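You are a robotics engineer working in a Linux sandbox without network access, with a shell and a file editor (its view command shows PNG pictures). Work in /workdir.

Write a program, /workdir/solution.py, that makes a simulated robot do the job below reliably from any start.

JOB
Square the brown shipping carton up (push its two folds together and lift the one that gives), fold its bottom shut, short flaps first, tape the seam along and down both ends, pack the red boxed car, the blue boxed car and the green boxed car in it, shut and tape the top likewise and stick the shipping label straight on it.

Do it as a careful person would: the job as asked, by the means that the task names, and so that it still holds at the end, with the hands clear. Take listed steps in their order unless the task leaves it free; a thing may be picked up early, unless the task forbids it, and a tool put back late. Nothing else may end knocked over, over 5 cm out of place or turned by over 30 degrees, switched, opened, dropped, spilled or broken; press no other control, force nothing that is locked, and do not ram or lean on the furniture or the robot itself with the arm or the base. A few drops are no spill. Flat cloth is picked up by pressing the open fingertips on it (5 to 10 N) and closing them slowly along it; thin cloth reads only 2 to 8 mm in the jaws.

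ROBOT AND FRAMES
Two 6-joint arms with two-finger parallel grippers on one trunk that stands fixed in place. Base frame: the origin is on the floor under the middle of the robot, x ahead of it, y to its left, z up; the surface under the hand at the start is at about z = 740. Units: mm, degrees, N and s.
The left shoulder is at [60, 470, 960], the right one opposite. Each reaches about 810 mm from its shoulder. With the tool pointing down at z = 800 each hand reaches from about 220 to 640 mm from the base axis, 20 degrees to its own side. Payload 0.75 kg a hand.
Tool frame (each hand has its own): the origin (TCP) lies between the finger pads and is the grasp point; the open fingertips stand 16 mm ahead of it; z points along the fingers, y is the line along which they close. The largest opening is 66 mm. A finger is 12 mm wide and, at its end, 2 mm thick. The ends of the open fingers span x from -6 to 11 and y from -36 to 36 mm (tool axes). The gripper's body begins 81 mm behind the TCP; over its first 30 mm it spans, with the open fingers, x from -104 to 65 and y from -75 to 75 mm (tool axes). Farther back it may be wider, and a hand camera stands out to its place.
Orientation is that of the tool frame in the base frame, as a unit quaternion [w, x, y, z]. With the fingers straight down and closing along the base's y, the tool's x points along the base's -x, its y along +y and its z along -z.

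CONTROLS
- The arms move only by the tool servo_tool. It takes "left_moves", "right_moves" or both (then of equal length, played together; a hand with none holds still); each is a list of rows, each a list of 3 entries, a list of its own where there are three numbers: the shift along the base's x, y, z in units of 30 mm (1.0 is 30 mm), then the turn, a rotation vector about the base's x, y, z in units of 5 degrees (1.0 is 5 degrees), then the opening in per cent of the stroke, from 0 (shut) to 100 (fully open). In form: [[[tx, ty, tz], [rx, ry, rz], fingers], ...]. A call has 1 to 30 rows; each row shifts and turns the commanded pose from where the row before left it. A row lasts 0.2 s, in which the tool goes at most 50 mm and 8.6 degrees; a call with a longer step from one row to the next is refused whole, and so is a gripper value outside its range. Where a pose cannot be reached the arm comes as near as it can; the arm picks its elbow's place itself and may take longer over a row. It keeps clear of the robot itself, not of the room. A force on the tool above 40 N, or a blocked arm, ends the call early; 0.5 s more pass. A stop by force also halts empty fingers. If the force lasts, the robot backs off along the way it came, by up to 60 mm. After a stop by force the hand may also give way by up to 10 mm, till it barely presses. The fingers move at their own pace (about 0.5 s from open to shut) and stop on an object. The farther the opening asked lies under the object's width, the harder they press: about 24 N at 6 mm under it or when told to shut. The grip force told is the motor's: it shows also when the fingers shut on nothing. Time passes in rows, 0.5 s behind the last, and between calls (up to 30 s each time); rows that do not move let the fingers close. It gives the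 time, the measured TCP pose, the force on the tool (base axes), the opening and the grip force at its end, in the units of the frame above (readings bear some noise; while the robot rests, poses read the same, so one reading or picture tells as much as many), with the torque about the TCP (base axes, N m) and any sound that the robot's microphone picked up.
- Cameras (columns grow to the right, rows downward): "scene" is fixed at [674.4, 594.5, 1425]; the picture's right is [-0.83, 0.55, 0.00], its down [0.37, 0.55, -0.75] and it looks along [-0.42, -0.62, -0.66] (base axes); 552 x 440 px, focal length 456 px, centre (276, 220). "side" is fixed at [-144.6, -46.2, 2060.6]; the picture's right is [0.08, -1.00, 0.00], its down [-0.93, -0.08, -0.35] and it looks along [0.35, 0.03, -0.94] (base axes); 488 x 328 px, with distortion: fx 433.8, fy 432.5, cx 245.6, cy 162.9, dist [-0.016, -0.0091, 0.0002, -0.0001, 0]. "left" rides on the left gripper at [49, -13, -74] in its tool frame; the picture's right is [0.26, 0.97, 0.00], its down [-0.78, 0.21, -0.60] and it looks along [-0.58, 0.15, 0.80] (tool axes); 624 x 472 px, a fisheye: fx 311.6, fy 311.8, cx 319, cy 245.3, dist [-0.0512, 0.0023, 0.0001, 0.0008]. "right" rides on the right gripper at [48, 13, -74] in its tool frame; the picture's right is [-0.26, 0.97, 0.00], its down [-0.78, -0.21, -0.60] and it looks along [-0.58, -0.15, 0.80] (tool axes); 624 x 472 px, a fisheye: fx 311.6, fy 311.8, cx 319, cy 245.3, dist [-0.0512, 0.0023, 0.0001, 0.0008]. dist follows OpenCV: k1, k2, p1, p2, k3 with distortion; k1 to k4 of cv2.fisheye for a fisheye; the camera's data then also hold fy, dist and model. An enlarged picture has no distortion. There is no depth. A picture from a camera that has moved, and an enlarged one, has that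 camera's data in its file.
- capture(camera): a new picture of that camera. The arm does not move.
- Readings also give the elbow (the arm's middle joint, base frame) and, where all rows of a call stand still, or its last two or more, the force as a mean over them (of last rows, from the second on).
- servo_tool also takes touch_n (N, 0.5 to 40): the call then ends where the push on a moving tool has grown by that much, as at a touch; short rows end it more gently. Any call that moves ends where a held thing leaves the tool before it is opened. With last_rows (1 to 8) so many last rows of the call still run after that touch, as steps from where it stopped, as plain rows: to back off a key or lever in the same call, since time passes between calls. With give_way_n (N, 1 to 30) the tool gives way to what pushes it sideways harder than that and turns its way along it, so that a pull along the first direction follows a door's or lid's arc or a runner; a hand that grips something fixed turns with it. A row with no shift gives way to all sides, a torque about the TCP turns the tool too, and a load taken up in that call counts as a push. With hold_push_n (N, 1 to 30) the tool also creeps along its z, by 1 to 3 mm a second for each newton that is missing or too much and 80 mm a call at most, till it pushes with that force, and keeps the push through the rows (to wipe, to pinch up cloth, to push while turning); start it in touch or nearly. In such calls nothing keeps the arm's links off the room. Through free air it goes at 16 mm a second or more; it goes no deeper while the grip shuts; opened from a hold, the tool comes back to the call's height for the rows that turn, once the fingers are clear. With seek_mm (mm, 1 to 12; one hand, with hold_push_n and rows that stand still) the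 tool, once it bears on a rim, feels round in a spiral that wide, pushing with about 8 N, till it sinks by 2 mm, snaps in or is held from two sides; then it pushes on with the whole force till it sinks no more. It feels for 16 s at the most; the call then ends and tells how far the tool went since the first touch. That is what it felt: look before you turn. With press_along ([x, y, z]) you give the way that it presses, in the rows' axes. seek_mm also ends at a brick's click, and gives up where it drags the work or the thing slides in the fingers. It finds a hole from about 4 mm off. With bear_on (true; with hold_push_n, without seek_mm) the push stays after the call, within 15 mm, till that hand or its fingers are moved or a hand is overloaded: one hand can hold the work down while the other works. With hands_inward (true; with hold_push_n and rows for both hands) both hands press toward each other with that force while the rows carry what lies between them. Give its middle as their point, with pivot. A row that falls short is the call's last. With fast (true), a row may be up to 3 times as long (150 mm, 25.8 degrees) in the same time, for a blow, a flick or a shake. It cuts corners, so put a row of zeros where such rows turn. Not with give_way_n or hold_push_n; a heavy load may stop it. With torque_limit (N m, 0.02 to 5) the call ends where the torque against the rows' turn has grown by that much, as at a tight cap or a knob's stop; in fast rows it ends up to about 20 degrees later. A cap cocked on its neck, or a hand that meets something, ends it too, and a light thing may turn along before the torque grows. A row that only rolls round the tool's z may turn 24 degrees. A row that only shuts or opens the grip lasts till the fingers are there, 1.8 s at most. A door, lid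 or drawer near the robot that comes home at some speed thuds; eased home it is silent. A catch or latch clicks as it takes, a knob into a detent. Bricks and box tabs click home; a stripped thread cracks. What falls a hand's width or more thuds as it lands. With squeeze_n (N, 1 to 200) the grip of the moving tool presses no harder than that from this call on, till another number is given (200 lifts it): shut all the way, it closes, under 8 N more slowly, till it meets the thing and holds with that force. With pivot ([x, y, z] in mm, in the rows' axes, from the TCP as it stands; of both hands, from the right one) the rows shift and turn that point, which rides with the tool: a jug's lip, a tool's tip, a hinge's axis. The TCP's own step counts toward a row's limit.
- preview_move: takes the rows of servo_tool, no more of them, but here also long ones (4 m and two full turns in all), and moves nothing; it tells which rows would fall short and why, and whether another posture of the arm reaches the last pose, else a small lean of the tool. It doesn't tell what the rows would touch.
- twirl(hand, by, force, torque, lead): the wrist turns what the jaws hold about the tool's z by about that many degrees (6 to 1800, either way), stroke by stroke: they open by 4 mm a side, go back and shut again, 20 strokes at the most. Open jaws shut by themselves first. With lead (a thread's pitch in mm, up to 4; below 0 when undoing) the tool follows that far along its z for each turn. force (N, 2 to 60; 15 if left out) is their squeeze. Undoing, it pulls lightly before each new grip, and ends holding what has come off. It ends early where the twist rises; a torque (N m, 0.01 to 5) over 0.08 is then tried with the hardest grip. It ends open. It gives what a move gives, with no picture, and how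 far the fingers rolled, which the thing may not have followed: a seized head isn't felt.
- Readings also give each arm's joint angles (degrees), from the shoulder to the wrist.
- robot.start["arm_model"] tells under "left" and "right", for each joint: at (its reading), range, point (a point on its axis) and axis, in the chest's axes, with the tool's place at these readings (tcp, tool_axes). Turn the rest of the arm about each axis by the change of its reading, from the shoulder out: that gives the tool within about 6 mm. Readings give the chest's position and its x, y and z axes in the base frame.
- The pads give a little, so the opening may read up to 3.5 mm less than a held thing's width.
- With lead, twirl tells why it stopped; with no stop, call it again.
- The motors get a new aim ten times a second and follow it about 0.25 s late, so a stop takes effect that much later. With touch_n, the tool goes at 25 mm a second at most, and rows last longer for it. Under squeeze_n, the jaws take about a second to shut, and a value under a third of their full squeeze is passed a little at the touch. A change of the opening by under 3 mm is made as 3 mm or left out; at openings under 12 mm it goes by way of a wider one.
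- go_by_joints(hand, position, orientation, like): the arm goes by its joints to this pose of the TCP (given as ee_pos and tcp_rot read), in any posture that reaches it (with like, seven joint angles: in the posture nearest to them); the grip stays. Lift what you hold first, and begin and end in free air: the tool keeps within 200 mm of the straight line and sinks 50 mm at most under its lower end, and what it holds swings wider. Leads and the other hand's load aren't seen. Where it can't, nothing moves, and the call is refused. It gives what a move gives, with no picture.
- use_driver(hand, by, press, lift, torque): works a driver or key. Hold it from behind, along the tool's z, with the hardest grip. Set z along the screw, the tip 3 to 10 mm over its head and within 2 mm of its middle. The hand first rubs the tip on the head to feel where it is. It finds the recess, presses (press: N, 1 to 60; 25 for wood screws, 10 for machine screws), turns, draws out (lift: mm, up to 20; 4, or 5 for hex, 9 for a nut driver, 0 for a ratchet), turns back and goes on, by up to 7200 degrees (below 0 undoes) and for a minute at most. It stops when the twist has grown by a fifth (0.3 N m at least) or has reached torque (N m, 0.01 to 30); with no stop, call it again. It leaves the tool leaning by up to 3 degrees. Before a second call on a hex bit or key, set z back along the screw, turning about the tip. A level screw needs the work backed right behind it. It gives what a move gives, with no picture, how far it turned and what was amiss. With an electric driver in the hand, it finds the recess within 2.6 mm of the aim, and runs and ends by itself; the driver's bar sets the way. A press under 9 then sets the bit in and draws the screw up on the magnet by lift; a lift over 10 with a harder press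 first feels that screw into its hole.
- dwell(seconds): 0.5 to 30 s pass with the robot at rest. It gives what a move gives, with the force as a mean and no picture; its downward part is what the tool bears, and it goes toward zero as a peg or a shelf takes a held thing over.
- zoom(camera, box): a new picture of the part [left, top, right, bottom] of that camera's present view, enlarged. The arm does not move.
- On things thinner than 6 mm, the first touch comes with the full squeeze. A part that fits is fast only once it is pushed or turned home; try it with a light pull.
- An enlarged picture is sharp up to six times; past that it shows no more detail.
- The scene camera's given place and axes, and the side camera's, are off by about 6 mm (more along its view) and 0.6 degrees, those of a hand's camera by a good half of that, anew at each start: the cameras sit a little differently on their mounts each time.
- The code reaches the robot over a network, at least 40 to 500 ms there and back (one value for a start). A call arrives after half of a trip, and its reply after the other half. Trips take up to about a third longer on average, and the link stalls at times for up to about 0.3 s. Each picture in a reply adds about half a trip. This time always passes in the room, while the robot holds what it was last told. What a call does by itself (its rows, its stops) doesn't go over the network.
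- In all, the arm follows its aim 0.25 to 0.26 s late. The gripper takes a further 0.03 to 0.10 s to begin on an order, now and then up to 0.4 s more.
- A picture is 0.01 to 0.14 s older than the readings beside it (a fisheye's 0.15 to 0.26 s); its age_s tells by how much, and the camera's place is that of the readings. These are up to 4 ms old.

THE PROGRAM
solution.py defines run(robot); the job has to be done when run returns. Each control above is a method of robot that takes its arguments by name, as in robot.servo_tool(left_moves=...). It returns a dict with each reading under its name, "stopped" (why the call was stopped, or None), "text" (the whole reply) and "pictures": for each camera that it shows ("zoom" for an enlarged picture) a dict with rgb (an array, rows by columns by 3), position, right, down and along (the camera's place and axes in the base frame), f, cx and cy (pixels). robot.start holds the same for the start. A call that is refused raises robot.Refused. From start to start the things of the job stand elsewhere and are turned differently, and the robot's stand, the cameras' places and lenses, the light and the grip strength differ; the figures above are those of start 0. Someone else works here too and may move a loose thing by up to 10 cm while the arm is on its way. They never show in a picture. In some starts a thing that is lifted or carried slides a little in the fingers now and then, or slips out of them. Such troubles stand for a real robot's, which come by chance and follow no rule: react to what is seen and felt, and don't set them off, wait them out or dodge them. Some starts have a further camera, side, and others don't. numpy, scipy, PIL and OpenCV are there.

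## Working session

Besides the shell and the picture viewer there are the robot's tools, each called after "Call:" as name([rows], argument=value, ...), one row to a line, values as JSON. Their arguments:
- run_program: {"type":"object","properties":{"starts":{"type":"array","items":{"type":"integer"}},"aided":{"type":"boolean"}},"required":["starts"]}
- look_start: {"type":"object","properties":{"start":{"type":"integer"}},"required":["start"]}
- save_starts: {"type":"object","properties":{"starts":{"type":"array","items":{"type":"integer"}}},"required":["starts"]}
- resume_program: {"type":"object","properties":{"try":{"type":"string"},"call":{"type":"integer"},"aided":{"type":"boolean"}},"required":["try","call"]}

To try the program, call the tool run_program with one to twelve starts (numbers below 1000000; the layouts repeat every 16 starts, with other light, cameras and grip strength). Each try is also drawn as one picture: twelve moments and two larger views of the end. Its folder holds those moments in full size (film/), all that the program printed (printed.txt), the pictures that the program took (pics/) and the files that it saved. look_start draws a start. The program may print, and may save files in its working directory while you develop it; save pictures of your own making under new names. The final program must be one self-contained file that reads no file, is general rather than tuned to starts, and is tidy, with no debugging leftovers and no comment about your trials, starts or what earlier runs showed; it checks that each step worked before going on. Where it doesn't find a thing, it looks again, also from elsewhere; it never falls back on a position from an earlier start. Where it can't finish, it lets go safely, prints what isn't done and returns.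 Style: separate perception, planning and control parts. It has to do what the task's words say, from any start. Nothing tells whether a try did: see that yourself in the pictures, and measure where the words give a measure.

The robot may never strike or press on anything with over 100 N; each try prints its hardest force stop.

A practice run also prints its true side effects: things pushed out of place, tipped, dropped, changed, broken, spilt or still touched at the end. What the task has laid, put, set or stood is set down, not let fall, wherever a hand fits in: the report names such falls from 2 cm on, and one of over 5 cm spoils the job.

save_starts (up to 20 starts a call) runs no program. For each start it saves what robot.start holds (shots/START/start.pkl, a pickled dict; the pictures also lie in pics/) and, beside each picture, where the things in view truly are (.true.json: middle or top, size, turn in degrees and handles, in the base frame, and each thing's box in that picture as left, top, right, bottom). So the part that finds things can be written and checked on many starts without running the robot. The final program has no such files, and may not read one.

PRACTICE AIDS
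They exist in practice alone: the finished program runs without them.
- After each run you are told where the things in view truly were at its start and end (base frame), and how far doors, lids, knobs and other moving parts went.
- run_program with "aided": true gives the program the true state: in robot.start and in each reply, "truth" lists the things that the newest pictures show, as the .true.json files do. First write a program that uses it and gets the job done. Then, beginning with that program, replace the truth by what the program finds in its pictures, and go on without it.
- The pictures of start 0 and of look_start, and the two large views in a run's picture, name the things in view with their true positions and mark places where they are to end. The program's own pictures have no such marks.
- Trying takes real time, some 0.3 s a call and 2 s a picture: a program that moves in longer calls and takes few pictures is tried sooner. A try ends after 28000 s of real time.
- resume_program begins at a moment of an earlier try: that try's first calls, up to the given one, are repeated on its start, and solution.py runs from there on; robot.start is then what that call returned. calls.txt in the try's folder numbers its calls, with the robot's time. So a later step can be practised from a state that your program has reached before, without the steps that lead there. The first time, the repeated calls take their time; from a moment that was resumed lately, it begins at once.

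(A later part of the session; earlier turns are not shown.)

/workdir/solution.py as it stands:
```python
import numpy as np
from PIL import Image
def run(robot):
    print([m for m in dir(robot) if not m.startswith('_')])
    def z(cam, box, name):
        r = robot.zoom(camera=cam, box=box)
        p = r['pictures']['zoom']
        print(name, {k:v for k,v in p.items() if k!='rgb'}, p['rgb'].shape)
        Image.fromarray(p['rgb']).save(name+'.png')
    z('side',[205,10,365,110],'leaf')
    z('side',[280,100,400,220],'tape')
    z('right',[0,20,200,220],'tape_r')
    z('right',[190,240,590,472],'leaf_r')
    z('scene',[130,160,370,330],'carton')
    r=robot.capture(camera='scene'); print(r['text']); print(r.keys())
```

View /workdir/m.png

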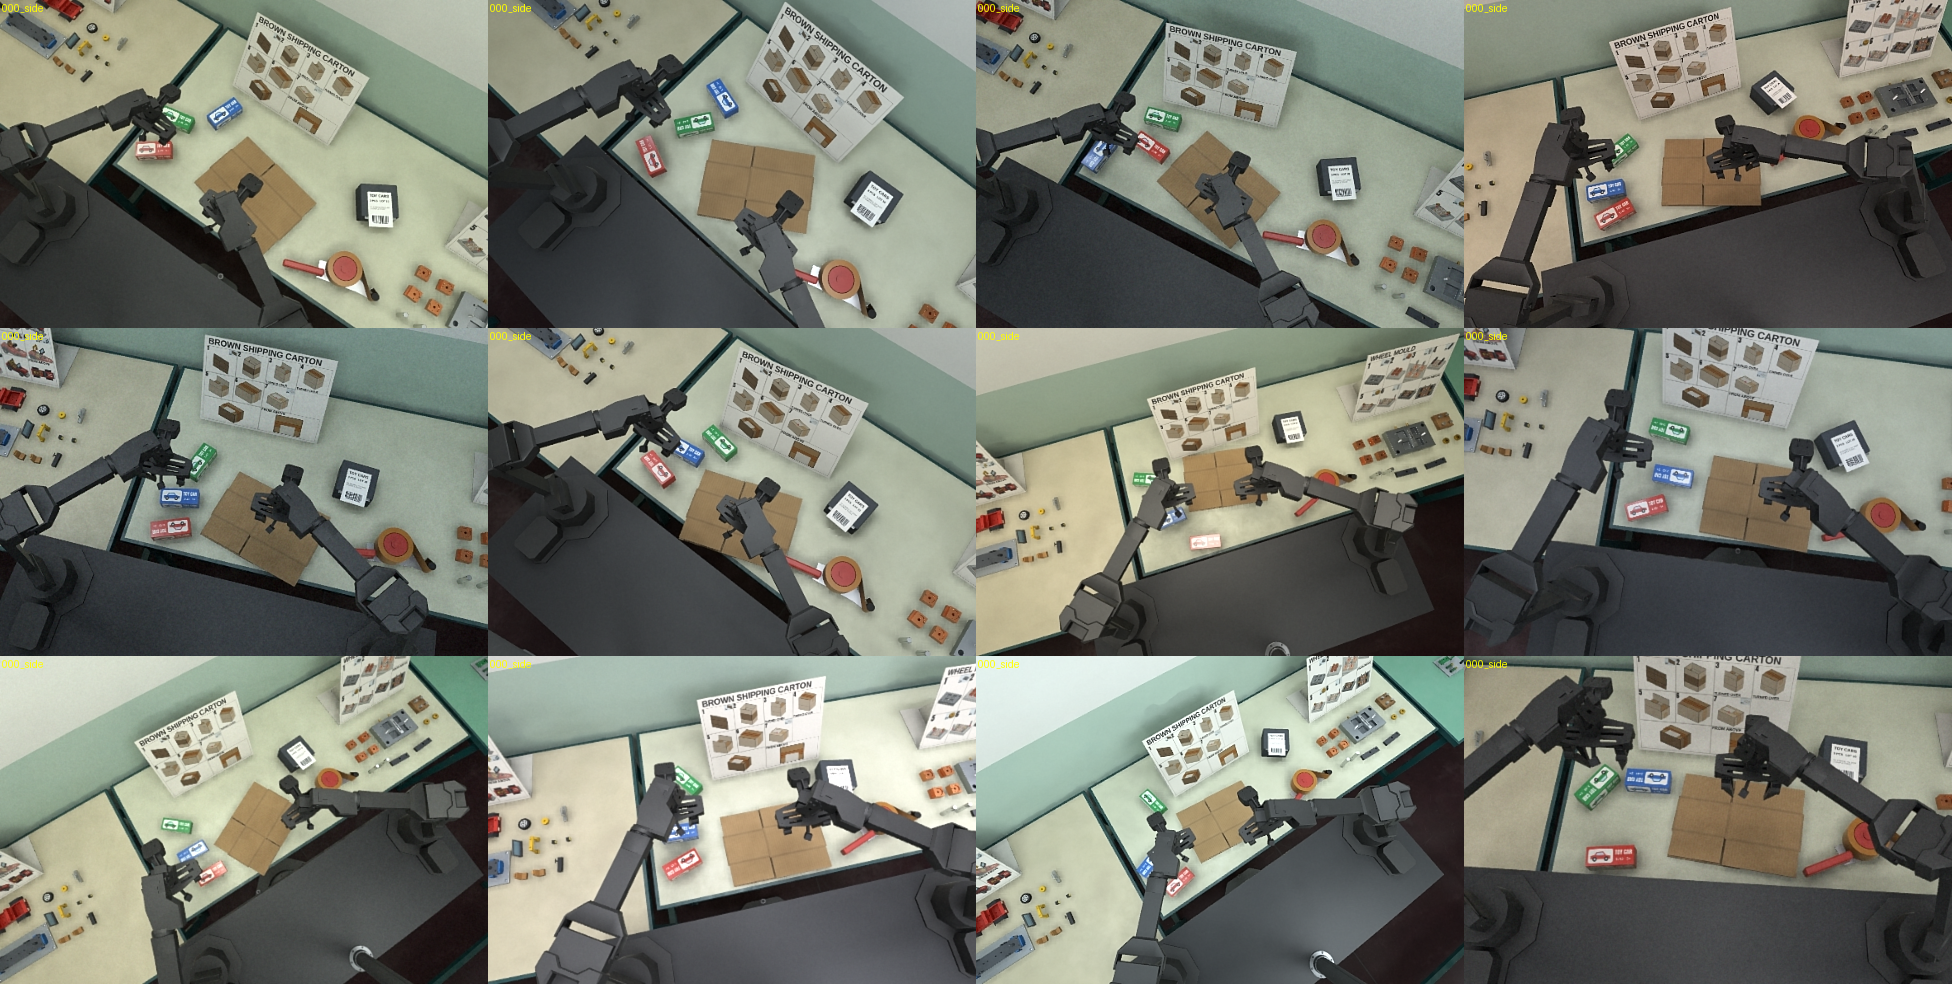

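```bash
mkdir -p /workdir/src /workdir/exp; cd /workdir; cat > src/a_geom.py <<'E'
import numpy as np
import cv2
from scipy.spatial.transform import Rotation
from scipy.optimize import least_squares
from scipy import ndimage

# ---------------------------------------------------------------- geometry

EX, EY, EZ = np.eye(3)


def vec(*values):
    return np.array(values, float)


def unit(v):
    v = np.asarray(v, float)
    return v / np.linalg.norm(v)


def turn(axis, degrees):
    return Rotation.from_rotvec(unit(axis) * np.radians(degrees)).as_matrix()


def from_rotvec(degrees):
    return Rotation.from_rotvec(np.radians(degrees)).as_matrix()


def to_rotvec(R):
    return np.degrees(Rotation.from_matrix(R).as_rotvec())


def from_quat(q):
    return Rotation.from_quat([q[1], q[2], q[3], q[0]]).as_matrix()


def to_quat(R):
    x, y, z, w = Rotation.from_matrix(R).as_quat()
    return [float(w), float(x), float(y), float(z)]


def wrap(degrees, period=360.0):
    return (degrees + period / 2) % period - period / 2


def heading(degrees):
    a = np.radians(degrees)
    return vec(np.cos(a), np.sin(a), 0.0)


def yaw_of(v):
    return float(np.degrees(np.arctan2(v[1], v[0])))


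def axes_zy(z, y):
    """Tool axes with the fingers along z, closing as nearly as possible along y."""
    z = unit(z)
    x = unit(np.cross(y, z))
    return np.column_stack([x, np.cross(z, x), z])


def axes_zx(z, x):
    """Tool axes with the fingers along z and the camera side as nearly as possible along x."""
    return axes_zy(z, np.cross(z, x))


class Pose:
    """A rigid frame: origin p (mm) and axes R."""

    def __init__(self, p=(0, 0, 0), R=None):
        self.p = np.array(p, float)
        self.R = np.eye(3) if R is None else np.array(R, float)

    def __matmul__(self, other):
        return Pose(self.p + self.R @ other.p, self.R @ other.R)

    def inv(self):
        return Pose(-self.R.T @ self.p, self.R.T)

    def at(self, *local):
        """Base coordinates of a point, or of an array of points, given in this frame."""
        local = np.asarray(local[0] if len(local) == 1 else local, float)
        return local @ self.R.T + self.p

    def local(self, points):
        return (np.asarray(points, float) - self.p) @ self.R

    def shifted(self, *by):
        return Pose(self.p + np.asarray(by[0] if len(by) == 1 else by, float), self.R)

    def advanced(self, mm):
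        return self.shifted(self.z * mm)

    def turned(self, axis, degrees, about=None):
        about = self.p if about is None else np.asarray(about, float)
        R = turn(axis, degrees)
        return Pose(about + R @ (self.p - about), R @ self.R)

    def toward(self, other, share):
        return Pose(self.p + share * (other.p - self.p),
                    from_rotvec(share * to_rotvec(other.R @ self.R.T)) @ self.R)

    def gap(self, other):
        """Distance (mm) and angle (degrees) to another pose."""
        return (float(np.linalg.norm(other.p - self.p)),
                float(np.linalg.norm(to_rotvec(other.R @ self.R.T))))

    x = property(lambda self: self.R[:, 0])
    y = property(lambda self: self.R[:, 1])
    z = property(lambda self: self.R[:, 2])


# ---------------------------------------------------------------- arm kinematics

SIDE = {"left": -1.0, "right": 1.0}
UPPER_ARM, UPPER_BEND, FOREARM, HAND = 305.9, 11.31, 300.0, 199.7
JOINT_LOW = vec(-175, -104, 2, -175, -105, -175)
JOINT_HIGH = vec(175, 70, 178, 175, 126, 175)


def shoulder(side):
    return vec(60, -470 * SIDE[side], 960)


def rot_y(degrees):
    c, s = np.cos(np.radians(degrees)), np.sin(np.radians(degrees))
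    return np.array([[c, 0, s], [0, 1, 0], [-s, 0, c]])


def rot_z(degrees):
    c, s = np.cos(np.radians(degrees)), np.sin(np.radians(degrees))
    return np.array([[c, -s, 0], [s, c, 0], [0, 0, 1]])


def arm_chain(side, q):
    """Elbow, wrist and tool pose for six joint angles."""
    s = SIDE[side]
    base = rot_z(s * q[0])
    elbow = shoulder(side) + base @ rot_y(q[1] + UPPER_BEND)[:, 2] * UPPER_ARM
    fore = base @ rot_y(q[1] + q[2])
    wrist = elbow + fore[:, 2] * FOREARM
    R = fore @ rot_z(s * q[3]) @ rot_y(q[4]) @ rot_z(s * q[5])
    return elbow, wrist, Pose(wrist + R[:, 2] * HAND, R)


def arm_solutions(side, pose):
    """Both wrist postures that give a tool pose, joint limits aside; none beyond the reach."""
    s = SIDE[side]
    w = pose.p - pose.z * HAND - shoulder(side)
    reach = np.linalg.norm(w)
    cos_bend = (reach ** 2 - UPPER_ARM ** 2 - FOREARM ** 2) / (2 * UPPER_ARM * FOREARM)
    if abs(cos_bend) >= 1:
        return []
    bend = np.arccos(cos_bend)
    lean = np.arctan2(np.hypot(w[0], w[1]), w[2]) - np.arctan2(
        FOREARM * np.sin(bend), UPPER_ARM + FOREARM * np.cos(bend))
    q0, q1, q2 = yaw_of(w), np.degrees(lean) - UPPER_BEND, np.degrees(bend) + UPPER_BEND
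    M = (rot_z(q0) @ rot_y(q1 + q2)).T @ pose.R
    q4 = np.degrees(np.arccos(np.clip(M[2, 2], -1, 1)))
    q3 = np.degrees(np.arctan2(M[1, 2], M[0, 2]))
    q5 = np.degrees(np.arctan2(M[2, 1], -M[2, 0]))
    return [vec(s * q0, q1, q2, s * q3, q4, s * q5),
            vec(s * q0, q1, q2, wrap(s * q3 + 180), -q4, wrap(s * q5 + 180))]


def joint_margin(q):
    return float(min((q - JOINT_LOW).min(), (JOINT_HIGH - q).min()))
E
cat > src/dev.py <<'E'

# ---------------------------------------------------------------- dev helpers
import pickle, time
from PIL import Image
np.set_printoptions(precision=1, suppress=True, linewidth=200)
def save_pic(p, name):
    Image.fromarray(p['rgb']).save(name + '.png')
    pickle.dump({k: v for k, v in p.items() if k != 'rgb'}, open(name + '.pkl', 'wb'))
E
cat > exp/e1.py <<'E'
import os
def run(robot):
    print(os.getcwd(), os.path.exists('/workdir/src'))
    def show(r,tag):
        print(tag, r['clock'], r['right_ee_pos'], to_rotvec(from_quat(r['right_tcp_rot'])@rot_y(180).T), r['right_ft_force'], r['right_joint angles'], r['stopped'], list(r['pictures']) if 'pictures' in r else None)
    show(robot.start,'start')
    Z=[[0,0,0],[0,0,0],100]
    for i in range(3):
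        t=time.time(); r=robot.servo_tool(right_moves=[Z]*2); show(r,'zero'); print(time.time()-t)
    print(r['text']); print(r.keys())
    for d in [(0,-1,0),(0,1,0),(0,-1,0),(0,0,1),(0,0,-1),(1,0,0),(-1,0,0)]:
        t=time.time(); r=robot.servo_tool(right_moves=[[list(d),[0,0,0],100]]*4); show(r,d); 
        r=robot.servo_tool(right_moves=[Z]*2); show(r,'zero'); print(time.time()-t)
    for i in range(6):
        r=robot.servo_tool(right_moves=[[[0,0,1/30*2],[0,0,0],100]]); show(r,'up2')
    for i in range(6):
        r=robot.servo_tool(right_moves=[[[1/30*2,0,0],[0,0,0],100]]); show(r,'x2')
    r=robot.preview_move(right_moves=[[[10,0,0],[0,0,0],100]]); print(r)
    r=robot.go_by_joints(hand='right',position=[300,-200,1000],orientation=[0,0,1,0]); show(r,'gbj'); print(r['text'])
    r=robot.servo_tool(right_moves=[Z]*2); show(r,'zero')
E
cat > mk.sh <<'E'
#!/bin/bash
cat src/[a-z]_*.py src/dev.py "$@" > solution.py && python3 -m py_compile solution.py
E
chmod +x mk.sh; ./mk.sh exp/e1.py; python3 -c "
from solution import *
import pickle
s=pickle.load(open('shots/0/start.pkl','rb'))
for h in ['left','right']:
    q=np.array(s['arm_model'][h]['at'])[[0,1,3,4,5,6]]
    e,w,P=arm_chain(h,q); print(e,w,P.p,P.R.round(3), arm_solutions(h,P))
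"
```

```text
[ 127.2  413.4 1253. ] [ 356.3  220.7 1273.1] [ 353.5  222.7 1073.4] [[-1.  0. -0.]
 [ 0.  1.  0.]
 [ 0.  0. -1.]] [array([40.1,  5.4, 80.8,  0.1, 94.8, 40. ]), array([  40.1,    5.4,   80.8, -179.9,  -94.8, -140.1])]
[ 177.2 -302.7 1187.7] [ 349.4  -57.  1187.5] [347.1 -59.8 987.8] [[-1. -0. -0.]
 [-0.  1. -0.]
 [ 0. -0. -1.]] [array([55. , 30.6, 59.5,  0.1, 91. , 54.6]), array([  55. ,   30.6,   59.5, -179.9,  -91. , -125.4])]
```

Call:
run_program(starts=[0])

```text
start 0: the program ran to its end; ended at 30 s after 32 calls; force stops 0; side effects: none; picture: runs/003_start0/film.png
truly, at the start (base frame, mm): brown shipping carton middle [297.0, 29.0, 742.0], turned -61.0 degrees; red boxed car middle [226.0, 232.0, 761.0], turned 85.0 degrees; brown shipping carton inside top [256.0, 7.0, 816.0], turned -61.0 degrees; blue boxed car middle [338.0, 291.0, 761.0], turned -85.0 degrees; green boxed car middle [529.0, 259.0, 761.0], turned 63.0 degrees; shipping label middle [430.0, -291.0, 815.0], turned -77.0 degrees; brown shipping carton back wall middle [367.0, -97.0, 751.0], turned to 178.0 degrees (shut 90.0, open 0.0); brown shipping carton back bottom flap middle [288.0, -141.0, 751.0], turned to 0.0 degrees (shut 90.0, open 0.0); brown shipping carton back top flap middle [446.0, -54.0, 751.0], turned to 0.0 degrees (shut 90.0, open 0.0); brown shipping carton left wall middle [283.0, 53.0, 748.0], turned to 2.0 degrees (shut 90.0, open 0.0); brown shipping carton front bottom flap middle [218.0, -14.0, 742.0], turned to 0.0 degrees (shut 90.0, open 0.0); brown shipping carton front top flap middle [376.0, 73.0, 742.0], turned to 0.0 degrees (shut 90.0, open 0.0); brown shipping carton left bottom flap middle [208.0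, 12.0, 748.0], turned to 0.0 degrees (shut 90.0, open 0.0); brown shipping carton left top flap middle [359.0, 95.0, 748.0], turned to 0.0 degrees (shut 90.0, open 0.0); label feeder middle [456.0, -285.0, 777.0], turned -77.0 degrees; carton leaflet middle [668.0, -101.0, 873.0], turned -84.0 degrees
truly, at the end (base frame, mm): brown shipping carton middle [297.0, 29.0, 742.0], turned -61.0 degrees; red boxed car middle [226.0, 232.0, 761.0], turned 85.0 degrees; brown shipping carton inside top [256.0, 7.0, 816.0], turned -61.0 degrees; blue boxed car middle [338.0, 291.0, 761.0], turned -85.0 degrees; green boxed car middle [529.0, 259.0, 761.0], turned 63.0 degrees; shipping label middle [430.0, -291.0, 815.0], turned -77.0 degrees; brown shipping carton back bottom flap middle [288.0, -141.0, 751.0], turned to 0.0 degrees (shut 90.0, open 0.0); brown shipping carton back wall middle [367.0, -97.0, 751.0], turned to 178.0 degrees (shut 90.0, open 0.0); label feeder middle [456.0, -285.0, 777.0], turned -77.0 degrees; red tape gun middle [270.0, -370.0, 769.0], turned -78.0 degrees; brown shipping carton back top flap middle [446.0, -54.0, 751.0], turned to 0.0 degrees (shut 90.0, open 0.0); brown shipping carton front bottom flap middle [218.0, -14.0, 742.0], turned to 0.0 degrees (shut 90.0, open 0.0); brown shipping carton left bottom flap middle [208.0, 12.0, 748.0], turned to 0.0 degrees (shut 90.0, open 0.0); brown shipping carton left top flap middle [359.0, 95.0, 748.0], turned to 0.0 degrees (shut 90.0, open 0.0); brown shipping carton left wall middle [283.0, 53.0, 748.0], turned to 2.0 degrees (shut 90.0, open 0.0); brown shipping carton front top flap middle [376.0, 73.0, 742.0], turned to 0.0 degrees (shut 90.0, open 0.0)
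truly, parts that move: brown shipping carton back wall turns from 90 (shut) to 0 (open) degrees: 178 at the start, 178 to 178 on the way, 178 at the end; brown shipping carton back bottom flap turns from 90 (shut) to 0 (open) degrees: 0 at the start, 0 to 0 on the way, 0 at the end; brown shipping carton back top flap turns from 90 (shut) to 0 (open) degrees: 0 at the start, 0 to 0 on the way, 0 at the end; brown shipping carton left wall turns from 90 (shut) to 0 (open) degrees: 2 at the start, 2 to 2 on the way, 2 at the end; brown shipping carton front bottom flap turns from 90 (shut) to 0 (open) degrees: 0 at the start, 0 to 0 on the way, 0 at the end; brown shipping carton front top flap turns from 90 (shut) to 0 (open) degrees: 0 at the start, 0 to 0 on the way, 0 at the end; brown shipping carton left bottom flap turns from 90 (shut) to 0 (open) degrees: 0 at the start, 0 to 0 on the way, 0 at the end; brown shipping carton left top flap turns from 90 (shut) to 0 (open) degrees: 0 at the start, 0 to 0 on the way, 0 at the end
] [-1.   1.1  0.5] [2.8, 2.1, -2.9] [45.3, 11.5, 0.0, 88.9, 0.2, 81.2, 44.7] None []
up2 21.1 [345.7, -180.8, 989.4] [-1.3  1.4  0.6] [0.1, 0.4, -5.0] [45.3, 11.4, 0.0, 88.8, 0.2, 81.6, 44.7] None []
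up2 21.8 [346.1, -180.8, 990.6] [-1.3  1.4  0.6] [0.3, 0.3, -5.4] [45.3, 11.4, 0.0, 88.6, 0.2, 81.9, 44.7] None []
up2 22.6 [345.6, -180.8, 992.0] [-1.3  1.4  0.6] [0.4, 0.9, -5.7] [45.3, 11.4, 0.0, 88.3, 0.2, 82.2, 44.7] None []
up2 23.3 [345.8, -180.8, 994.3] [-1.3  1.4  0.6] [0.2, 1.8, -5.0] [45.3, 11.2, 0.0, 88.1, 0.2, 82.5, 44.7] None []
x2 24.1 [346.5, -180.8, 995.9] [-1.   1.3  0.5] [-1.4, -0.7, -5.3] [45.2, 11.2, 0.0, 87.8, 0.2, 82.7, 44.7] None []
x2 24.8 [349.6, -180.3, 999.0] [-0.7  0.9  0.3] [-4.0, -2.9, -4.0] [44.9, 11.2, 0.0, 87.2, 0.2, 82.7, 44.5] None []
x2 25.6 [350.8, -181.0, 1000.1] [-0.6  0.8  0.3] [-3.6, -3.8, -3.9] [44.7, 11.2, 0.0, 87.0, 0.2, 82.8, 44.3] None []
x2 26.3 [352.0, -180.3, 1002.3] [-0.3  0.6  0.3] [-6.4, -6.2, -4.1] [44.7, 11.2, 0.0, 86.6, 0.2, 83.0, 44.3] None []
x2 27.0 [354.4, -180.8, 1003.5] [-0.3  0.5  0.3] [-6.5, -6.9, -3.8] [44.4, 11.3, 0.0, 86.2, 0.2, 83.1, 44.0] None []
x2 27.8 [356.0, -180.8, 1002.9] [-0.3  0.5  0.3] [-8.2, -6.6, -3.7] [44.2, 11.6, 0.0, 85.9, 0.2, 83.1, 43.9] None []
{'stopped': None, 'text': 'right hand would fall short: row 1 (row 1: the arm is stretched; short by 128.0 mm and 0.0 degrees; no clear posture reaches the last pose from here)', 'right hand would fall short': 'row 1 (row 1: the arm is stretched; short by 128.0 mm and 0.0 degrees; no clear posture reaches the last pose from here)', 'pictures': {}}
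gbj 28.9 [300.7, -199.6, 991.2] [-1.3  1.1  0.3] [7.1, 7.4, 1.8] [48.3, 3.0, 0.0, 99.7, 0.1, 79.0, 47.9] None []
clock: 28.9
left_ee_pos: [353.3, 223.2, 1072.8]
left_tcp_rot: [-0.006, 0.001, 1.0, 0.006]
left_ft_force: [0.6, 0.6, -0.9]
left_moment: [0.02, 0.04, -0.02]
left_opening: 66.0
left_finger_force: 0.1
left_joint angles: [40.1, 5.4, 0.0, 80.9, 0.0, 94.8, 40.0]
left_elbow: [126.9, 414.0, 1253.0]
right_ee_pos: [300.7, -199.6, 991.2]
right_tcp_rot: [-0.01, -0.003, 1.0, -0.011]
right_ft_force: [7.1, 7.4, 1.8]
right_moment: [-0.09, 0.2, 0.01]
right_opening: 66.0
right_finger_force: 0.1
right_joint angles: [48.3, 3.0, 0.0, 99.7, 0.1, 79.0, 47.9]
right_elbow: [109.9, -414.0, 1257.0]
chest position: [-0.0, -0.0, 960.2]
chest axes: [[1.0, 0.0, 0.0], [0.0, 1.0, 0.0], [0.0, 0.0, 1.0]]
zero 29.8 [300.4, -199.9, 990.8] [-1.3  1.1  0.3] [7.3, 7.8, 0.7] [48.3, 2.9, 0.0, 99.8, 0.0, 78.9, 47.9] None []
```

```bash
cd /workdir; head -90 runs/003_start0/printed.txt | grep -v '^left\|^right\|^chest' | cut -c1-170; head -5 runs/003_start0/calls.txt
```

```text
/workdir/runs/003_start0 True
start 0.0 [346.9, -60.2, 988.2] [-0.8  0.6  0.3] [0.0, 0.5, 0.3] [55.0, 30.6, 0.0, 59.5, 0.1, 91.0, 54.6] None ['scene', 'right', 'left', 'side']
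zero 1.0 [347.2, -59.7, 988.0] [-0.7  0.5  0.3] [4.9, 7.3, 4.5] [55.0, 30.6, 0.0, 59.5, 0.1, 90.8, 54.6] None []
0.3464324474334717
zero 1.9 [347.2, -59.8, 987.9] [-0.7  0.5  0.3] [5.2, 8.6, 2.9] [55.0, 30.6, 0.0, 59.5, 0.1, 90.8, 54.6] None []
0.33362579345703125
zero 2.9 [347.1, -59.8, 987.9] [-0.7  0.6  0.3] [5.7, 7.2, 3.5] [55.0, 30.6, 0.0, 59.6, 0.1, 90.8, 54.6] None []
0.3300590515136719
clock: 2.9
dict_keys(['stopped', 'text', 'clock', 'left_ee_pos', 'left_tcp_rot', 'left_ft_force', 'left_mean force', 'left_moment', 'left_opening', 'left_finger_force', 'left_joint 
(0, -1, 0) 4.2 [348.1, -177.9, 986.4] [-0.8  0.9  0.1] [7.7, 9.3, 1.5] [45.4, 11.9, 0.0, 88.8, 0.1, 80.6, 45.2] None []
zero 5.2 [347.5, -178.3, 985.7] [-0.9  1.   0.2] [8.3, 8.8, 1.7] [45.4, 11.8, 0.0, 89.0, 0.1, 80.5, 45.1] None []
0.7902603149414062
(0, 1, 0) 6.5 [345.4, -62.8, 989.1] [-0.6  0.3  0.6] [-8.1, -10.7, -4.7] [54.9, 29.5, 0.0, 61.1, 0.1, 90.1, 54.3] None []
zero 7.4 [345.9, -62.2, 989.7] [-0.5  0.3  0.5] [-7.6, -11.6, -3.8] [54.9, 29.6, 0.0, 60.7, 0.1, 90.3, 54.4] None []
0.9353077411651611
(0, -1, 0) 8.8 [347.6, -178.5, 987.4] [-0.8  0.9  0.1] [8.5, 8.6, 1.6] [45.4, 11.7, 0.0, 88.8, 0.1, 80.8, 45.2] None []
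zero 9.7 [347.2, -179.0, 986.9] [-0.9  1.   0.2] [8.5, 9.5, 1.7] [45.4, 11.6, 0.0, 89.1, 0.1, 80.7, 45.1] None []
0.8070962429046631
(0, 0, 1) 11.1 [346.9, -179.6, 1109.3] [-0.3  0.5  0.3] [-7.5, -7.1, -5.7] [45.3, 11.3, 0.0, 65.9, 0.1, 103.3, 45.0] None []
zero 12.0 [347.0, -179.5, 1110.1] [-0.3  0.5  0.3] [-8.1, -7.8, -7.8] [45.3, 11.4, 0.0, 65.6, 0.1, 103.5, 45.0] None []
1.007516622543335
(0, 0, -1) 13.3 [347.8, -179.6, 992.4] [-0.3  0.5  0.3] [4.5, 5.2, 2.8] [45.2, 11.0, 0.0, 88.9, 0.1, 80.8, 44.8] None []
zero 14.3 [347.9, -179.6, 991.9] [-0.3  0.5  0.3] [4.4, 3.9, 3.2] [45.2, 10.9, 0.0, 89.0, 0.1, 80.7, 44.8] None []
0.9552669525146484
(1, 0, 0) 15.6 [464.8, -181.5, 991.7] [-0.3  0.6  0.1] [-10.5, -7.4, -4.1] [35.4, 29.5, 0.0, 60.5, 0.1, 90.7, 35.2] None []
zero 16.6 [465.4, -180.9, 992.0] [-0.3  0.6  0.1] [-12.4, -7.7, -5.1] [35.4, 29.7, 0.0, 60.2, 0.1, 90.8, 35.2] None []
0.7775478363037109
(-1, 0, 0) 17.9 [347.8, -178.6, 988.8] [-0.8  1.   0.6] [8.3, 8.3, 2.1] [45.3, 11.6, 0.0, 88.6, 0.2, 81.0, 44.6] None []
zero 18.9 [347.2, -179.2, 988.3] [-0.8  1.   0.6] [9.7, 8.8, 1.6] [45.3, 11.6, 0.0, 88.9, 0.2, 80.9, 44.6] None []
0.9615049362182617
up2 19.6 [347.2, -179.3, 988.8] [-0.8  1.   0.6] [6.8, 7.6, -1.0] [45.3, 11.5, 0.0, 88.9, 0.2, 80.9, 44.6] None []
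up2 20.4 [346.8, -179.9, 988.7] [-1.   1.1  0.5] [2.8, 2.1, -2.9] [45.3, 11.5, 0.0, 88.9, 0.2, 81.2, 44.7] None []
up2 21.1 [345.7, -180.8, 989.4] [-1.3  1.4  0.6] [0.1, 0.4, -5.0] [45.3, 11.4, 0.0, 88.8, 0.2, 81.6, 44.7] None []
up2 21.8 [346.1, -180.8, 990.6] [-1.3  1.4  0.6] [0.3, 0.3, -5.4] [45.3, 11.4, 0.0, 88.6, 0.2, 81.9, 44.7] None []
up2 22.6 [345.6, -180.8, 992.0] [-1.3  1.4  0.6] [0.4, 0.9, -5.7] [45.3, 11.4, 0.0, 88.3, 0.2, 82.2, 44.7] None []
up2 23.3 [345.8, -180.8, 994.3] [-1.3  1.4  0.6] [0.2, 1.8, -5.0] [45.3, 11.2, 0.0, 88.1, 0.2, 82.5, 44.7] None []
x2 24.1 [346.5, -180.8, 995.9] [-1.   1.3  0.5] [-1.4, -0.7, -5.3] [45.2, 11.2, 0.0, 87.8, 0.2, 82.7, 44.7] None []
x2 24.8 [349.6, -180.3, 999.0] [-0.7  0.9  0.3] [-4.0, -2.9, -4.0] [44.9, 11.2, 0.0, 87.2, 0.2, 82.7, 44.5] None []
x2 25.6 [350.8, -181.0, 1000.1] [-0.6  0.8  0.3] [-3.6, -3.8, -3.9] [44.7, 11.2, 0.0, 87.0, 0.2, 82.8, 44.3] None []
x2 26.3 [352.0, -180.3, 1002.3] [-0.3  0.6  0.3] [-6.4, -6.2, -4.1] [44.7, 11.2, 0.0, 86.6, 0.2, 83.0, 44.3] None []
x2 27.0 [354.4, -180.8, 1003.5] [-0.3  0.5  0.3] [-6.5, -6.9, -3.8] [44.4, 11.3, 0.0, 86.2, 0.2, 83.1, 44.0] None []
x2 27.8 [356.0, -180.8, 1002.9] [-0.3  0.5  0.3] [-8.2, -6.6, -3.7] [44.2, 11.6, 0.0, 85.9, 0.2, 83.1, 43.9] None []
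{'stopped': None, 'text': 'right hand would fall short: row 1 (row 1: the arm is stretched; short by 128.0 mm and 0.0 degrees; no clear posture reaches the last pose from
gbj 28.9 [300.7, -199.6, 991.2] [-1.3  1.1  0.3] [7.1, 7.4, 1.8] [48.3, 3.0, 0.0, 99.7, 0.1, 79.0, 47.9] None []
clock: 28.9
zero 29.8 [300.4, -199.9, 990.8] [-1.3  1.1  0.3] [7.3, 7.8, 0.7] [48.3, 2.9, 0.0, 99.8, 0.0, 78.9, 47.9] None []
1 1.0 s servo_tool
2 1.9 s servo_tool
3 2.9 s servo_tool
4 4.2 s servo_tool
5 5.2 s servo_tool
```

```bash
cd /workdir; cat > src/b_cam.py <<'E'


# ---------------------------------------------------------------- camera model

class View:
    """A picture with the model of the camera that took it."""

    def __init__(self, picture):
        self.rgb = np.ascontiguousarray(picture["rgb"])
        R = np.column_stack([picture["right"], picture["down"], picture["along"]])
        self.pose = Pose(picture["position"], Rotation.from_matrix(R).as_matrix())
        self.f = vec(picture["f"], picture.get("fy", picture["f"]))
        self.c = vec(picture["cx"], picture["cy"])
        self.fisheye = picture.get("model") == "fisheye"
        self.dist = np.array(picture.get("dist", np.zeros(5)), float)
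        self.size = vec(self.rgb.shape[1], self.rgb.shape[0])

    def _fisheye_radius(self, angle):
        k, a2 = self.dist, angle * angle
        return angle * (1 + a2 * (k[0] + a2 * (k[1] + a2 * (k[2] + a2 * k[3]))))

    def _radial_gain(self, r2):
        return 1 + r2 * (self.dist[0] + r2 * self.dist[1])

    def pixels(self, points, pose=None):
        """Where points of the base frame show, as array indices (column, row)."""
        q = (pose or self.pose).local(points)
        if self.fisheye:
            r = np.maximum(np.hypot(q[..., 0], q[..., 1]), 1e-9)
            xy = q[..., :2] * (self._fisheye_radius(np.arctan2(r, q[..., 2])) / r)[..., None]
        else:
            xy = q[..., :2] / np.maximum(q[..., 2:], 1e-3)
            xy = xy * self._radial_gain(np.minimum((xy ** 2).sum(-1, keepdims=True), 2.0))
        return xy * self.f + self.c - 0.5

    def rays(self, pixels, pose=None):
        """Unit directions, in the base frame, along which pixels look."""
        xy = (np.asarray(pixels, float) + 0.5 - self.c) / self.f
        if self.fisheye:
            r = np.maximum(np.linalg.norm(xy, axis=-1, keepdims=True), 1e-9)
            angle = r.copy()
            for _ in range(8):
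                angle = angle + r - self._fisheye_radius(angle)
            d = np.concatenate([xy / r * np.sin(angle), np.cos(angle)], -1)
        else:
            ideal = xy
            for _ in range(5):
                ideal = xy / self._radial_gain((ideal ** 2).sum(-1, keepdims=True))
            d = np.concatenate([ideal, np.ones_like(xy[..., :1])], -1)
            d /= np.linalg.norm(d, axis=-1, keepdims=True)
        return d @ (pose or self.pose).R.T

    def on_plane(self, pixels, height):
        d = self.rays(pixels)
        return self.pose.p + d * ((height - self.pose.p[2]) / d[..., 2:])

    def inside(self, pixels, margin=2):
        return np.all((pixels >= margin) & (pixels <= self.size - 1 - margin), axis=-1)
E
cat > src/d_ctrl.py <<'E'


# ---------------------------------------------------------------- control

SIDES = ("left", "right")
ROW_SECONDS = 0.2
STROKE = 66.0


class Trouble(Exception):
    """A step did not come off."""


class Arm:
    """What one arm was last told and what it last read."""

    def __init__(self, side):
        self.side = side
        self.aim = None
        self.grip = 100.0

    def read(self, reply):
        key = self.side + "_"
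        self.pose = Pose(reply[key + "ee_pos"], from_quat(reply[key + "tcp_rot"]))
        self.joints = np.array(reply[key + "joint angles"], float)[[0, 1, 3, 4, 5, 6]]
        self.force = np.array(reply.get(key + "mean force", reply[key + "ft_force"]), float)
        self.opening = float(reply[key + "opening"])
        if self.aim is None:
            self.aim = self.pose


class Rig:
    """The robot's controls, in terms of poses."""

    def __init__(self, robot):
        self.robot = robot
        self.arms = {side: Arm(side) for side in SIDES}
        self.left, self.right = self.arms["left"], self.arms["right"]
        self.note(robot.start)

    def note(self, reply):
        self.reply = reply
        self.clock = reply.get("clock", 0.0)
        for arm in self.arms.values():
            arm.read(reply)
        return reply

    def rows(self, paths, grips, speed, spin):
        """Rows that take each hand through its waypoints, the hands keeping step."""
        legs = max(len(path) for path in paths.values())
        rows = {side: [] for side in paths}
        aims = {side: [self.arms[side].aim] for side in paths}
        for leg in range(legs):
            ends = {side: path[min(leg, len(path) - 1)] for side, path in paths.items()}
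            gaps = [aims[side][-1].gap(end) for side, end in ends.items()]
            count = max(1, int(np.ceil(max(max(mm / speed, deg / spin) for mm, deg in gaps)
                                       / ROW_SECONDS - 1e-6)))
            for side, end in ends.items():
                start = aims[side][-1]
                row = [((end.p - start.p) / count / 30).tolist(),
                       (to_rotvec(end.R @ start.R.T) / count / 5).tolist(), grips[side]]
                rows[side] += [row] * count
                aims[side] += [start.toward(end, (k + 1) / count) for k in range(count)]
        return rows, aims

    def move(self, paths, grips=None, speed=200.0, spin=40.0, rest=0, **options):
        """Straight moves through waypoints; returns why they were stopped, or None."""
        paths = {side: [path] if isinstance(path, Pose) else list(path) for side, path in paths.items()}
        for side, grip in (grips or {}).items():
            self.arms[side].grip = float(np.clip(grip / STROKE * 100, 0, 100))
            paths.setdefault(side, [self.arms[side].aim])
        rows, aims = self.rows(paths, {side: self.arms[side].grip for side in paths}, speed, spin)
        for side in rows:
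            rows[side] += [[[0, 0, 0], [0, 0, 0], self.arms[side].grip]] * rest
            aims[side] += [aims[side][-1]] * rest
        total = len(next(iter(rows.values())))
        for first in range(0, total, 30):
            reply = self.note(self.robot.servo_tool(
                **{side + "_moves": rows[side][first:first + 30] for side in rows}, **options))
            for side in rows:
                arm = self.arms[side]
                arm.aim = arm.pose if reply["stopped"] else aims[side][min(first + 30, total)]
            if reply["stopped"]:
                return reply["stopped"]
        return None

    def swing(self, side, pose, joints=None):
        """Go to a pose by the joints."""
        like = {} if joints is None else {"like": np.insert(joints, 2, 0.0).tolist()}
        reply = self.note(self.robot.go_by_joints(
            hand=side, position=pose.p.tolist(), orientation=to_quat(pose.R), **like))
        self.arms[side].aim = self.arms[side].pose if reply["stopped"] else pose
        return reply["stopped"]

    def look(self, camera):
        return View(self.robot.capture(camera=camera)["pictures"][camera])

    def look_closer(self, camera, box):
        return View(self.robot.zoom(camera=camera, box=[float(b) for b in box])["pictures"]["zoom"])
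E
cat > src/dev.py <<'E'

# ---------------------------------------------------------------- dev helpers
import pickle, time, sys
from PIL import Image
np.set_printoptions(precision=1, suppress=True, linewidth=200)
_log=None
def log(*a):
    global _log
    if _log is None: _log=open('log.txt','w')
    print(*a,file=_log,flush=True)
def save_view(v, name, **extra):
    Image.fromarray(v.rgb).save(name + '.png')
    d=dict(p=v.pose.p,R=v.pose.R,f=v.f,c=v.c,fisheye=v.fisheye,dist=v.dist); d.update(extra)
    pickle.dump(d, open(name + '.pkl', 'wb'))
def load_view(name):
    name=name[:-4] if name.endswith(('.png','.pkl')) else name
    d=pickle.load(open(name+'.pkl','rb'))
    v=View.__new__(View); v.rgb=np.array(Image.open(name+'.png').convert('RGB'))
    v.pose=Pose(d['p'],d['R']); v.f=d['f']; v.c=d['c']; v.fisheye=d['fisheye']; v.dist=d['dist']; v.size=vec(v.rgb.shape[1],v.rgb.shape[0]); v.extra=d
    return v
def snap(rig, cam, name, box=None):
    r = rig.robot.capture(camera=cam) if box is None else rig.robot.zoom(camera=cam, box=[float(b) for b in box])
    v=View(r['pictures'][cam if box is None else 'zoom'])
    if 'truth' in r: rig.truth.update({t['name'].replace('brown shipping ','').replace('carton ',''):t for t in r['truth']}); rig.fresh={t['name'].replace('brown shipping ','').replace('carton ','') for t in r['truth']}
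    save_view(v,name,arms={s:(a.pose.p,a.pose.R,a.joints,a.opening,a.force) for s,a in rig.arms.items()},truth=dict(rig.truth),cam=cam)
    return v
def mkrig(robot):
    rig=Rig(robot); rig.truth={}
    for t in robot.start.get('truth',[]): rig.truth[t['name'].replace('brown shipping ','').replace('carton ','')]=t
    for a in rig.arms.values(): a.grip=a.opening/66*100 if a.opening<65 else 100.
    rig.fixed={k:View(v) for k,v in robot.start.get('pictures',{}).items() if k in('scene','side')}
    return rig
def st(rig,tag='',stop=None):
    s=f'{tag} t={rig.clock} '
    for k,a in rig.arms.items():
        s+=f'| {k[0]} p{a.pose.p} err{a.pose.p-a.aim.p} rot{to_rotvec(a.pose.R@a.aim.R.T)} F{a.force} o{a.opening} '
    snd=[l for l in rig.reply['text'].split('\n') if not l.startswith(('left_','right_','clock','chest'))]
    log(s, stop or '', snd or '')
def look_pose(cam_at, target, side, up):
    """tool pose that puts the hand camera at cam_at looking at target, with picture-down ~ up"""
    C=hand_cam(side)
    z=unit(np.asarray(target,float)-cam_at); x=unit(np.cross(up,z)); 
    return Pose(cam_at,np.column_stack([x,np.cross(z,x),z]))@C.inv()
def hand_cam(side):
    s=SIDE[side]
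    R=np.column_stack([(-0.26*s,0.97,0),(-0.78,-0.21*s,-0.6),(-0.58,-0.15*s,0.8)])
    return Pose((48.5,13*s,-74),Rotation.from_matrix(R).as_matrix())
def best_q(side,pose,near=None):
    sols=[q for q in arm_solutions(side,pose) if joint_margin(q)>0]
    if not sols: return None
    return min(sols,key=lambda q: np.abs(q-near).max() if near is not None else abs(q[3]))
E
cat > exp/e2.py <<'E'
def run(robot):
    rig=mkrig(robot)
    G=vec(339,-209,769)
    n=0
    for tgt,cams in [(G+vec(30,-70,0),[(0,0,200),(0,0,110),(120,-120,80),(110,40,60),(20,-190,50),(-80,-140,100)]),(G+vec(-40,70,0),[(0,0,130)]),(vec(590,-175,800),[(-60,0,140),(-150,-30,30),(-60,-160,40)])]:
        for c in cams:
            best=None
            for a in range(0,360,15):
                P=look_pose(tgt+vec(*c),tgt,'right',heading(a)+vec(0,0,.5))
                q=best_q('right',P,rig.right.joints)
                if q is None or joint_margin(q)<5: continue
                e,w,_=arm_chain('right',q)
                low=min(P.at(0,36,16)[2],P.at(0,-36,16)[2],min(P.at(x,y,-81)[2] for x in(-104,65) for y in(-75,75)),w[2]-40)
                if low<835 or abs(q[3])>120: continue
                sc=np.abs(q-rig.right.joints).max()
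                if best is None or sc<best[0]: best=(sc,P,q)
            if best is None: log('none',c); continue
            rig.move({'right':rig.right.aim.shifted(0,0,max(0,950-rig.right.aim.p[2]))})
            try: rig.swing('right',best[1].shifted(0,0,60),best[2])
            except robot.Refused as e: log(e); continue
            s=rig.move({'right':best[1]},rest=2); st(rig,c,s)
            snap(rig,'right',f'r{n}'); n+=1
    snap(rig,'side','side')
E
./mk.sh exp/e2.py
```

```text
(no output)
```

Call:
run_program(starts=[2], aided=true)

```text
start 2: the program ran to its end; ended at 7 s after 5 calls; force stops 0; side effects: none; picture: runs/004_start2/film.png
truly, at the start (base frame, mm): brown shipping carton middle [384.0, 182.0, 742.0], turned -58.0 degrees; red boxed car middle [266.0, 432.0, 761.0], turned 66.0 degrees; brown shipping carton inside top [344.0, 157.0, 816.0], turned -58.0 degrees; blue boxed car middle [566.0, 397.0, 761.0], turned 73.0 degrees; green boxed car middle [435.0, 401.0, 761.0], turned 145.0 degrees; shipping label middle [587.0, -175.0, 815.0], turned -87.0 degrees; brown shipping carton back bottom flap middle [383.0, 11.0, 751.0], turned to 0.0 degrees (shut 90.0, open 0.0); brown shipping carton front bottom flap middle [308.0, 135.0, 742.0], turned to 0.0 degrees (shut 90.0, open 0.0); brown shipping carton left bottom flap middle [296.0, 160.0, 748.0], turned to 0.0 degrees (shut 90.0, open 0.0); brown shipping carton back wall middle [460.0, 58.0, 751.0], turned to 178.0 degrees (shut 90.0, open 0.0); brown shipping carton left wall middle [370.0, 205.0, 748.0], turned to 2.0 degrees (shut 90.0, open 0.0); red tape gun middle [339.0, -209.0, 769.0], turned -68.0 degrees; brown shipping carton left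 top flap middle [443.0, 250.0, 748.0], turned to 0.0 degrees (shut 90.0, open 0.0); brown shipping carton back top flap middle [537.0, 105.0, 751.0], turned to 0.0 degrees (shut 90.0, open 0.0); brown shipping carton front top flap middle [461.0, 229.0, 742.0], turned to 0.0 degrees (shut 90.0, open 0.0); label feeder middle [612.0, -174.0, 777.0], turned -87.0 degrees
truly, at the end (base frame, mm): brown shipping carton middle [384.0, 182.0, 742.0], turned -58.0 degrees; red boxed car middle [266.0, 432.0, 761.0], turned 66.0 degrees; brown shipping carton inside top [344.0, 157.0, 816.0], turned -58.0 degrees; blue boxed car middle [566.0, 397.0, 761.0], turned 73.0 degrees; green boxed car middle [435.0, 401.0, 761.0], turned 145.0 degrees; shipping label middle [587.0, -175.0, 815.0], turned -87.0 degrees; red tape gun middle [339.0, -209.0, 769.0], turned -68.0 degrees; guide pillar middle [305.0, -495.0, 775.0], turned -90.0 degrees; cavity insert middle [385.0, -500.0, 753.0], turned 86.0 degrees; cavity insert middle [460.0, -500.0, 753.0], turned -87.0 degrees; label feeder middle [612.0, -174.0, 777.0], turned -87.0 degrees; guide pillar middle [305.0, -555.0, 775.0], turned -90.0 degrees; brown shipping carton right bottom flap middle [401.0, -10.0, 744.0], turned to -0.0 degrees (shut 90.0, open 0.0); brown shipping carton back bottom flap middle [383.0, 11.0, 751.0], turned to 0.0 degrees (shut 90.0, open 0.0); cavity insert middle [385.0, -575.0, 753.0], turned -90.0 degrees; brown shipping carton left top flap middle [443.0, 250.0, 748.0], turned to 0.0 degrees (shut 90.0, open 0.0)
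truly, parts that move: brown shipping carton back bottom flap turns from 90 (shut) to 0 (open) degrees: 0 at the start, 0 to 0 on the way, 0 at the end; brown shipping carton front bottom flap turns from 90 (shut) to 0 (open) degrees: 0 at the start, 0 to 0 on the way, 0 at the end; brown shipping carton left bottom flap turns from 90 (shut) to 0 (open) degrees: 0 at the start, 0 to 0 on the way, 0 at the end; brown shipping carton back wall turns from 90 (shut) to 0 (open) degrees: 178 at the start, 178 to 178 on the way, 178 at the end; brown shipping carton left wall turns from 90 (shut) to 0 (open) degrees: 2 at the start, 2 to 2 on the way, 2 at the end; brown shipping carton left top flap turns from 90 (shut) to 0 (open) degrees: 0 at the start, 0 to 0 on the way, 0 at the end; brown shipping carton back top flap turns from 90 (shut) to 0 (open) degrees: 0 at the start, 0 to 0 on the way, 0 at the end; brown shipping carton front top flap turns from 90 (shut) to 0 (open) degrees: 0 at the start, 0 to 0 on the way, 0 at the end
```

```bash
cd /workdir; cat runs/004_start2/log.txt | cut -c1-250; cat > exp/e2.py <<'E'
def aimcam(rig,side,tgt,c,lowest=815):
    best=None
    for a in range(0,360,15):
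        P=look_pose(tgt+vec(*c),tgt,side,heading(a)+vec(0,0,.01))
        q=best_q(side,P,rig.arms[side].joints)
        if q is None or joint_margin(q)<3: continue
        e,w,_=arm_chain(side,q)
        low=min(P.at(0,36,16)[2],P.at(0,-36,16)[2],min(P.at(x,y,-81)[2] for x in(-104,65) for y in(-75,75)),w[2]-40)
        if low<lowest: continue
        sc=np.abs(q-rig.arms[side].joints).max()
        if best is None or sc<best[0]: best=(sc,P,q)
    if best is None: log('none',c); return False
    a=rig.arms[side]
    rig.move({side:a.aim.shifted(0,0,max(0,980-a.aim.p[2]))})
    try: rig.swing(side,best[1].shifted(0,0,60),best[2])
    except rig.robot.Refused as e: log(e); return False
    s=rig.move({side:best[1]},rest=2); st(rig,c,s)
    return True
def run(robot):
    rig=mkrig(robot)
    G=vec(339,-209,769)
    n=0
    for tgt,cams in [(G+vec(10,-30,0),[(0,0,260),(170,-130,130),(170,80,130),(30,-230,110),(-120,-170,140),(-120,100,150)]),(vec(590,-175,800),[(-60,0,200),(-220,-30,90),(-60,-220,90)])]:
        for c in cams:
            if aimcam(rig,'right',tgt,c):
                snap(rig,'right',f'r{n}'); snap(rig,'right',f'z{n}',[319-150,245-150,319+150,245+150]); n+=1
E
./mk.sh exp/e2.py
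```

```text
(0, 0, 200) t=5.0 | l p[ 333.6  421.5 1009.9] err[ 0.   0.1 -0.1] rot[0. 0. 0.] F[-0.5 -0.1 -0.2] o66.0 | r p[ 365.4 -278.2  878.2] err[-0.  -1.  -1.5] rot[-0.3  0.1 -0. ] F[1.7 0.2 3.3] o66.0   ["right joints allow a turn about the tool's z of: [150
none (0, 0, 110)
none (120, -120, 80)
none (110, 40, 60)
none (20, -190, 50)
none (-80, -140, 100)
none (0, 0, 130)
none (-60, 0, 140)
none (-150, -30, 30)
none (-60, -160, 40)
```

Call:
run_program(starts=[2], aided=true)

```text
start 2: the program ran to its end; ended at 75 s after 45 calls; force stops 0; side effects: none; picture: runs/005_start2/film.png
truly, at the start (base frame, mm): brown shipping carton middle [384.0, 182.0, 742.0], turned -58.0 degrees; red boxed car middle [266.0, 432.0, 761.0], turned 66.0 degrees; brown shipping carton inside top [344.0, 157.0, 816.0], turned -58.0 degrees; blue boxed car middle [566.0, 397.0, 761.0], turned 73.0 degrees; green boxed car middle [435.0, 401.0, 761.0], turned 145.0 degrees; shipping label middle [587.0, -175.0, 815.0], turned -87.0 degrees; brown shipping carton back bottom flap middle [383.0, 11.0, 751.0], turned to 0.0 degrees (shut 90.0, open 0.0); brown shipping carton front bottom flap middle [308.0, 135.0, 742.0], turned to 0.0 degrees (shut 90.0, open 0.0); brown shipping carton left bottom flap middle [296.0, 160.0, 748.0], turned to 0.0 degrees (shut 90.0, open 0.0); brown shipping carton back wall middle [460.0, 58.0, 751.0], turned to 178.0 degrees (shut 90.0, open 0.0); brown shipping carton left wall middle [370.0, 205.0, 748.0], turned to 2.0 degrees (shut 90.0, open 0.0); red tape gun middle [339.0, -209.0, 769.0], turned -68.0 degrees; brown shipping carton left top flap middle [443.0, 250.0, 748.0], turned to 0.0 degrees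 (shut 90.0, open 0.0); brown shipping carton back top flap middle [537.0, 105.0, 751.0], turned to 0.0 degrees (shut 90.0, open 0.0); brown shipping carton front top flap middle [461.0, 229.0, 742.0], turned to 0.0 degrees (shut 90.0, open 0.0); label feeder middle [612.0, -174.0, 777.0], turned -87.0 degrees
truly, at the end (base frame, mm): brown shipping carton middle [384.0, 182.0, 742.0], turned -58.0 degrees; red boxed car middle [266.0, 432.0, 761.0], turned 66.0 degrees; brown shipping carton inside top [344.0, 157.0, 816.0], turned -58.0 degrees; blue boxed car middle [566.0, 397.0, 761.0], turned 73.0 degrees; green boxed car middle [435.0, 401.0, 761.0], turned 145.0 degrees; shipping label middle [587.0, -175.0, 815.0], turned -87.0 degrees; label feeder middle [612.0, -174.0, 777.0], turned -87.0 degrees; red tape gun middle [339.0, -209.0, 769.0], turned -68.0 degrees; cavity insert middle [460.0, -500.0, 753.0], turned -87.0 degrees; cavity insert middle [385.0, -500.0, 753.0], turned 86.0 degrees; cavity insert middle [460.0, -575.0, 753.0], turned 94.0 degrees; guide pillar middle [305.0, -495.0, 775.0], turned -90.0 degrees; cavity insert middle [385.0, -575.0, 753.0], turned -90.0 degrees; brown shipping carton left top flap middle [443.0, 250.0, 748.0], turned to 0.0 degrees (shut 90.0, open 0.0); brown shipping carton left wall middle [370.0, 205.0, 748.0], turned to 2.0 degrees (shut 90.0, open 0.0); brown shipping carton right bottom flap middle [401.0, -10.0, 744.0], turned to -0.0 degrees (shut 90.0, open 0.0)
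truly, parts that move: brown shipping carton back bottom flap turns from 90 (shut) to 0 (open) degrees: 0 at the start, 0 to 0 on the way, 0 at the end; brown shipping carton front bottom flap turns from 90 (shut) to 0 (open) degrees: 0 at the start, 0 to 0 on the way, 0 at the end; brown shipping carton left bottom flap turns from 90 (shut) to 0 (open) degrees: 0 at the start, 0 to 0 on the way, 0 at the end; brown shipping carton back wall turns from 90 (shut) to 0 (open) degrees: 178 at the start, 178 to 178 on the way, 178 at the end; brown shipping carton left wall turns from 90 (shut) to 0 (open) degrees: 2 at the start, 2 to 2 on the way, 2 at the end; brown shipping carton left top flap turns from 90 (shut) to 0 (open) degrees: 0 at the start, 0 to 0 on the way, 0 at the end; brown shipping carton back top flap turns from 90 (shut) to 0 (open) degrees: 0 at the start, 0 to 0 on the way, 0 at the end; brown shipping carton front top flap turns from 90 (shut) to 0 (open) degrees: 0 at the start, 0 to 0 on the way, 0 at the end
```

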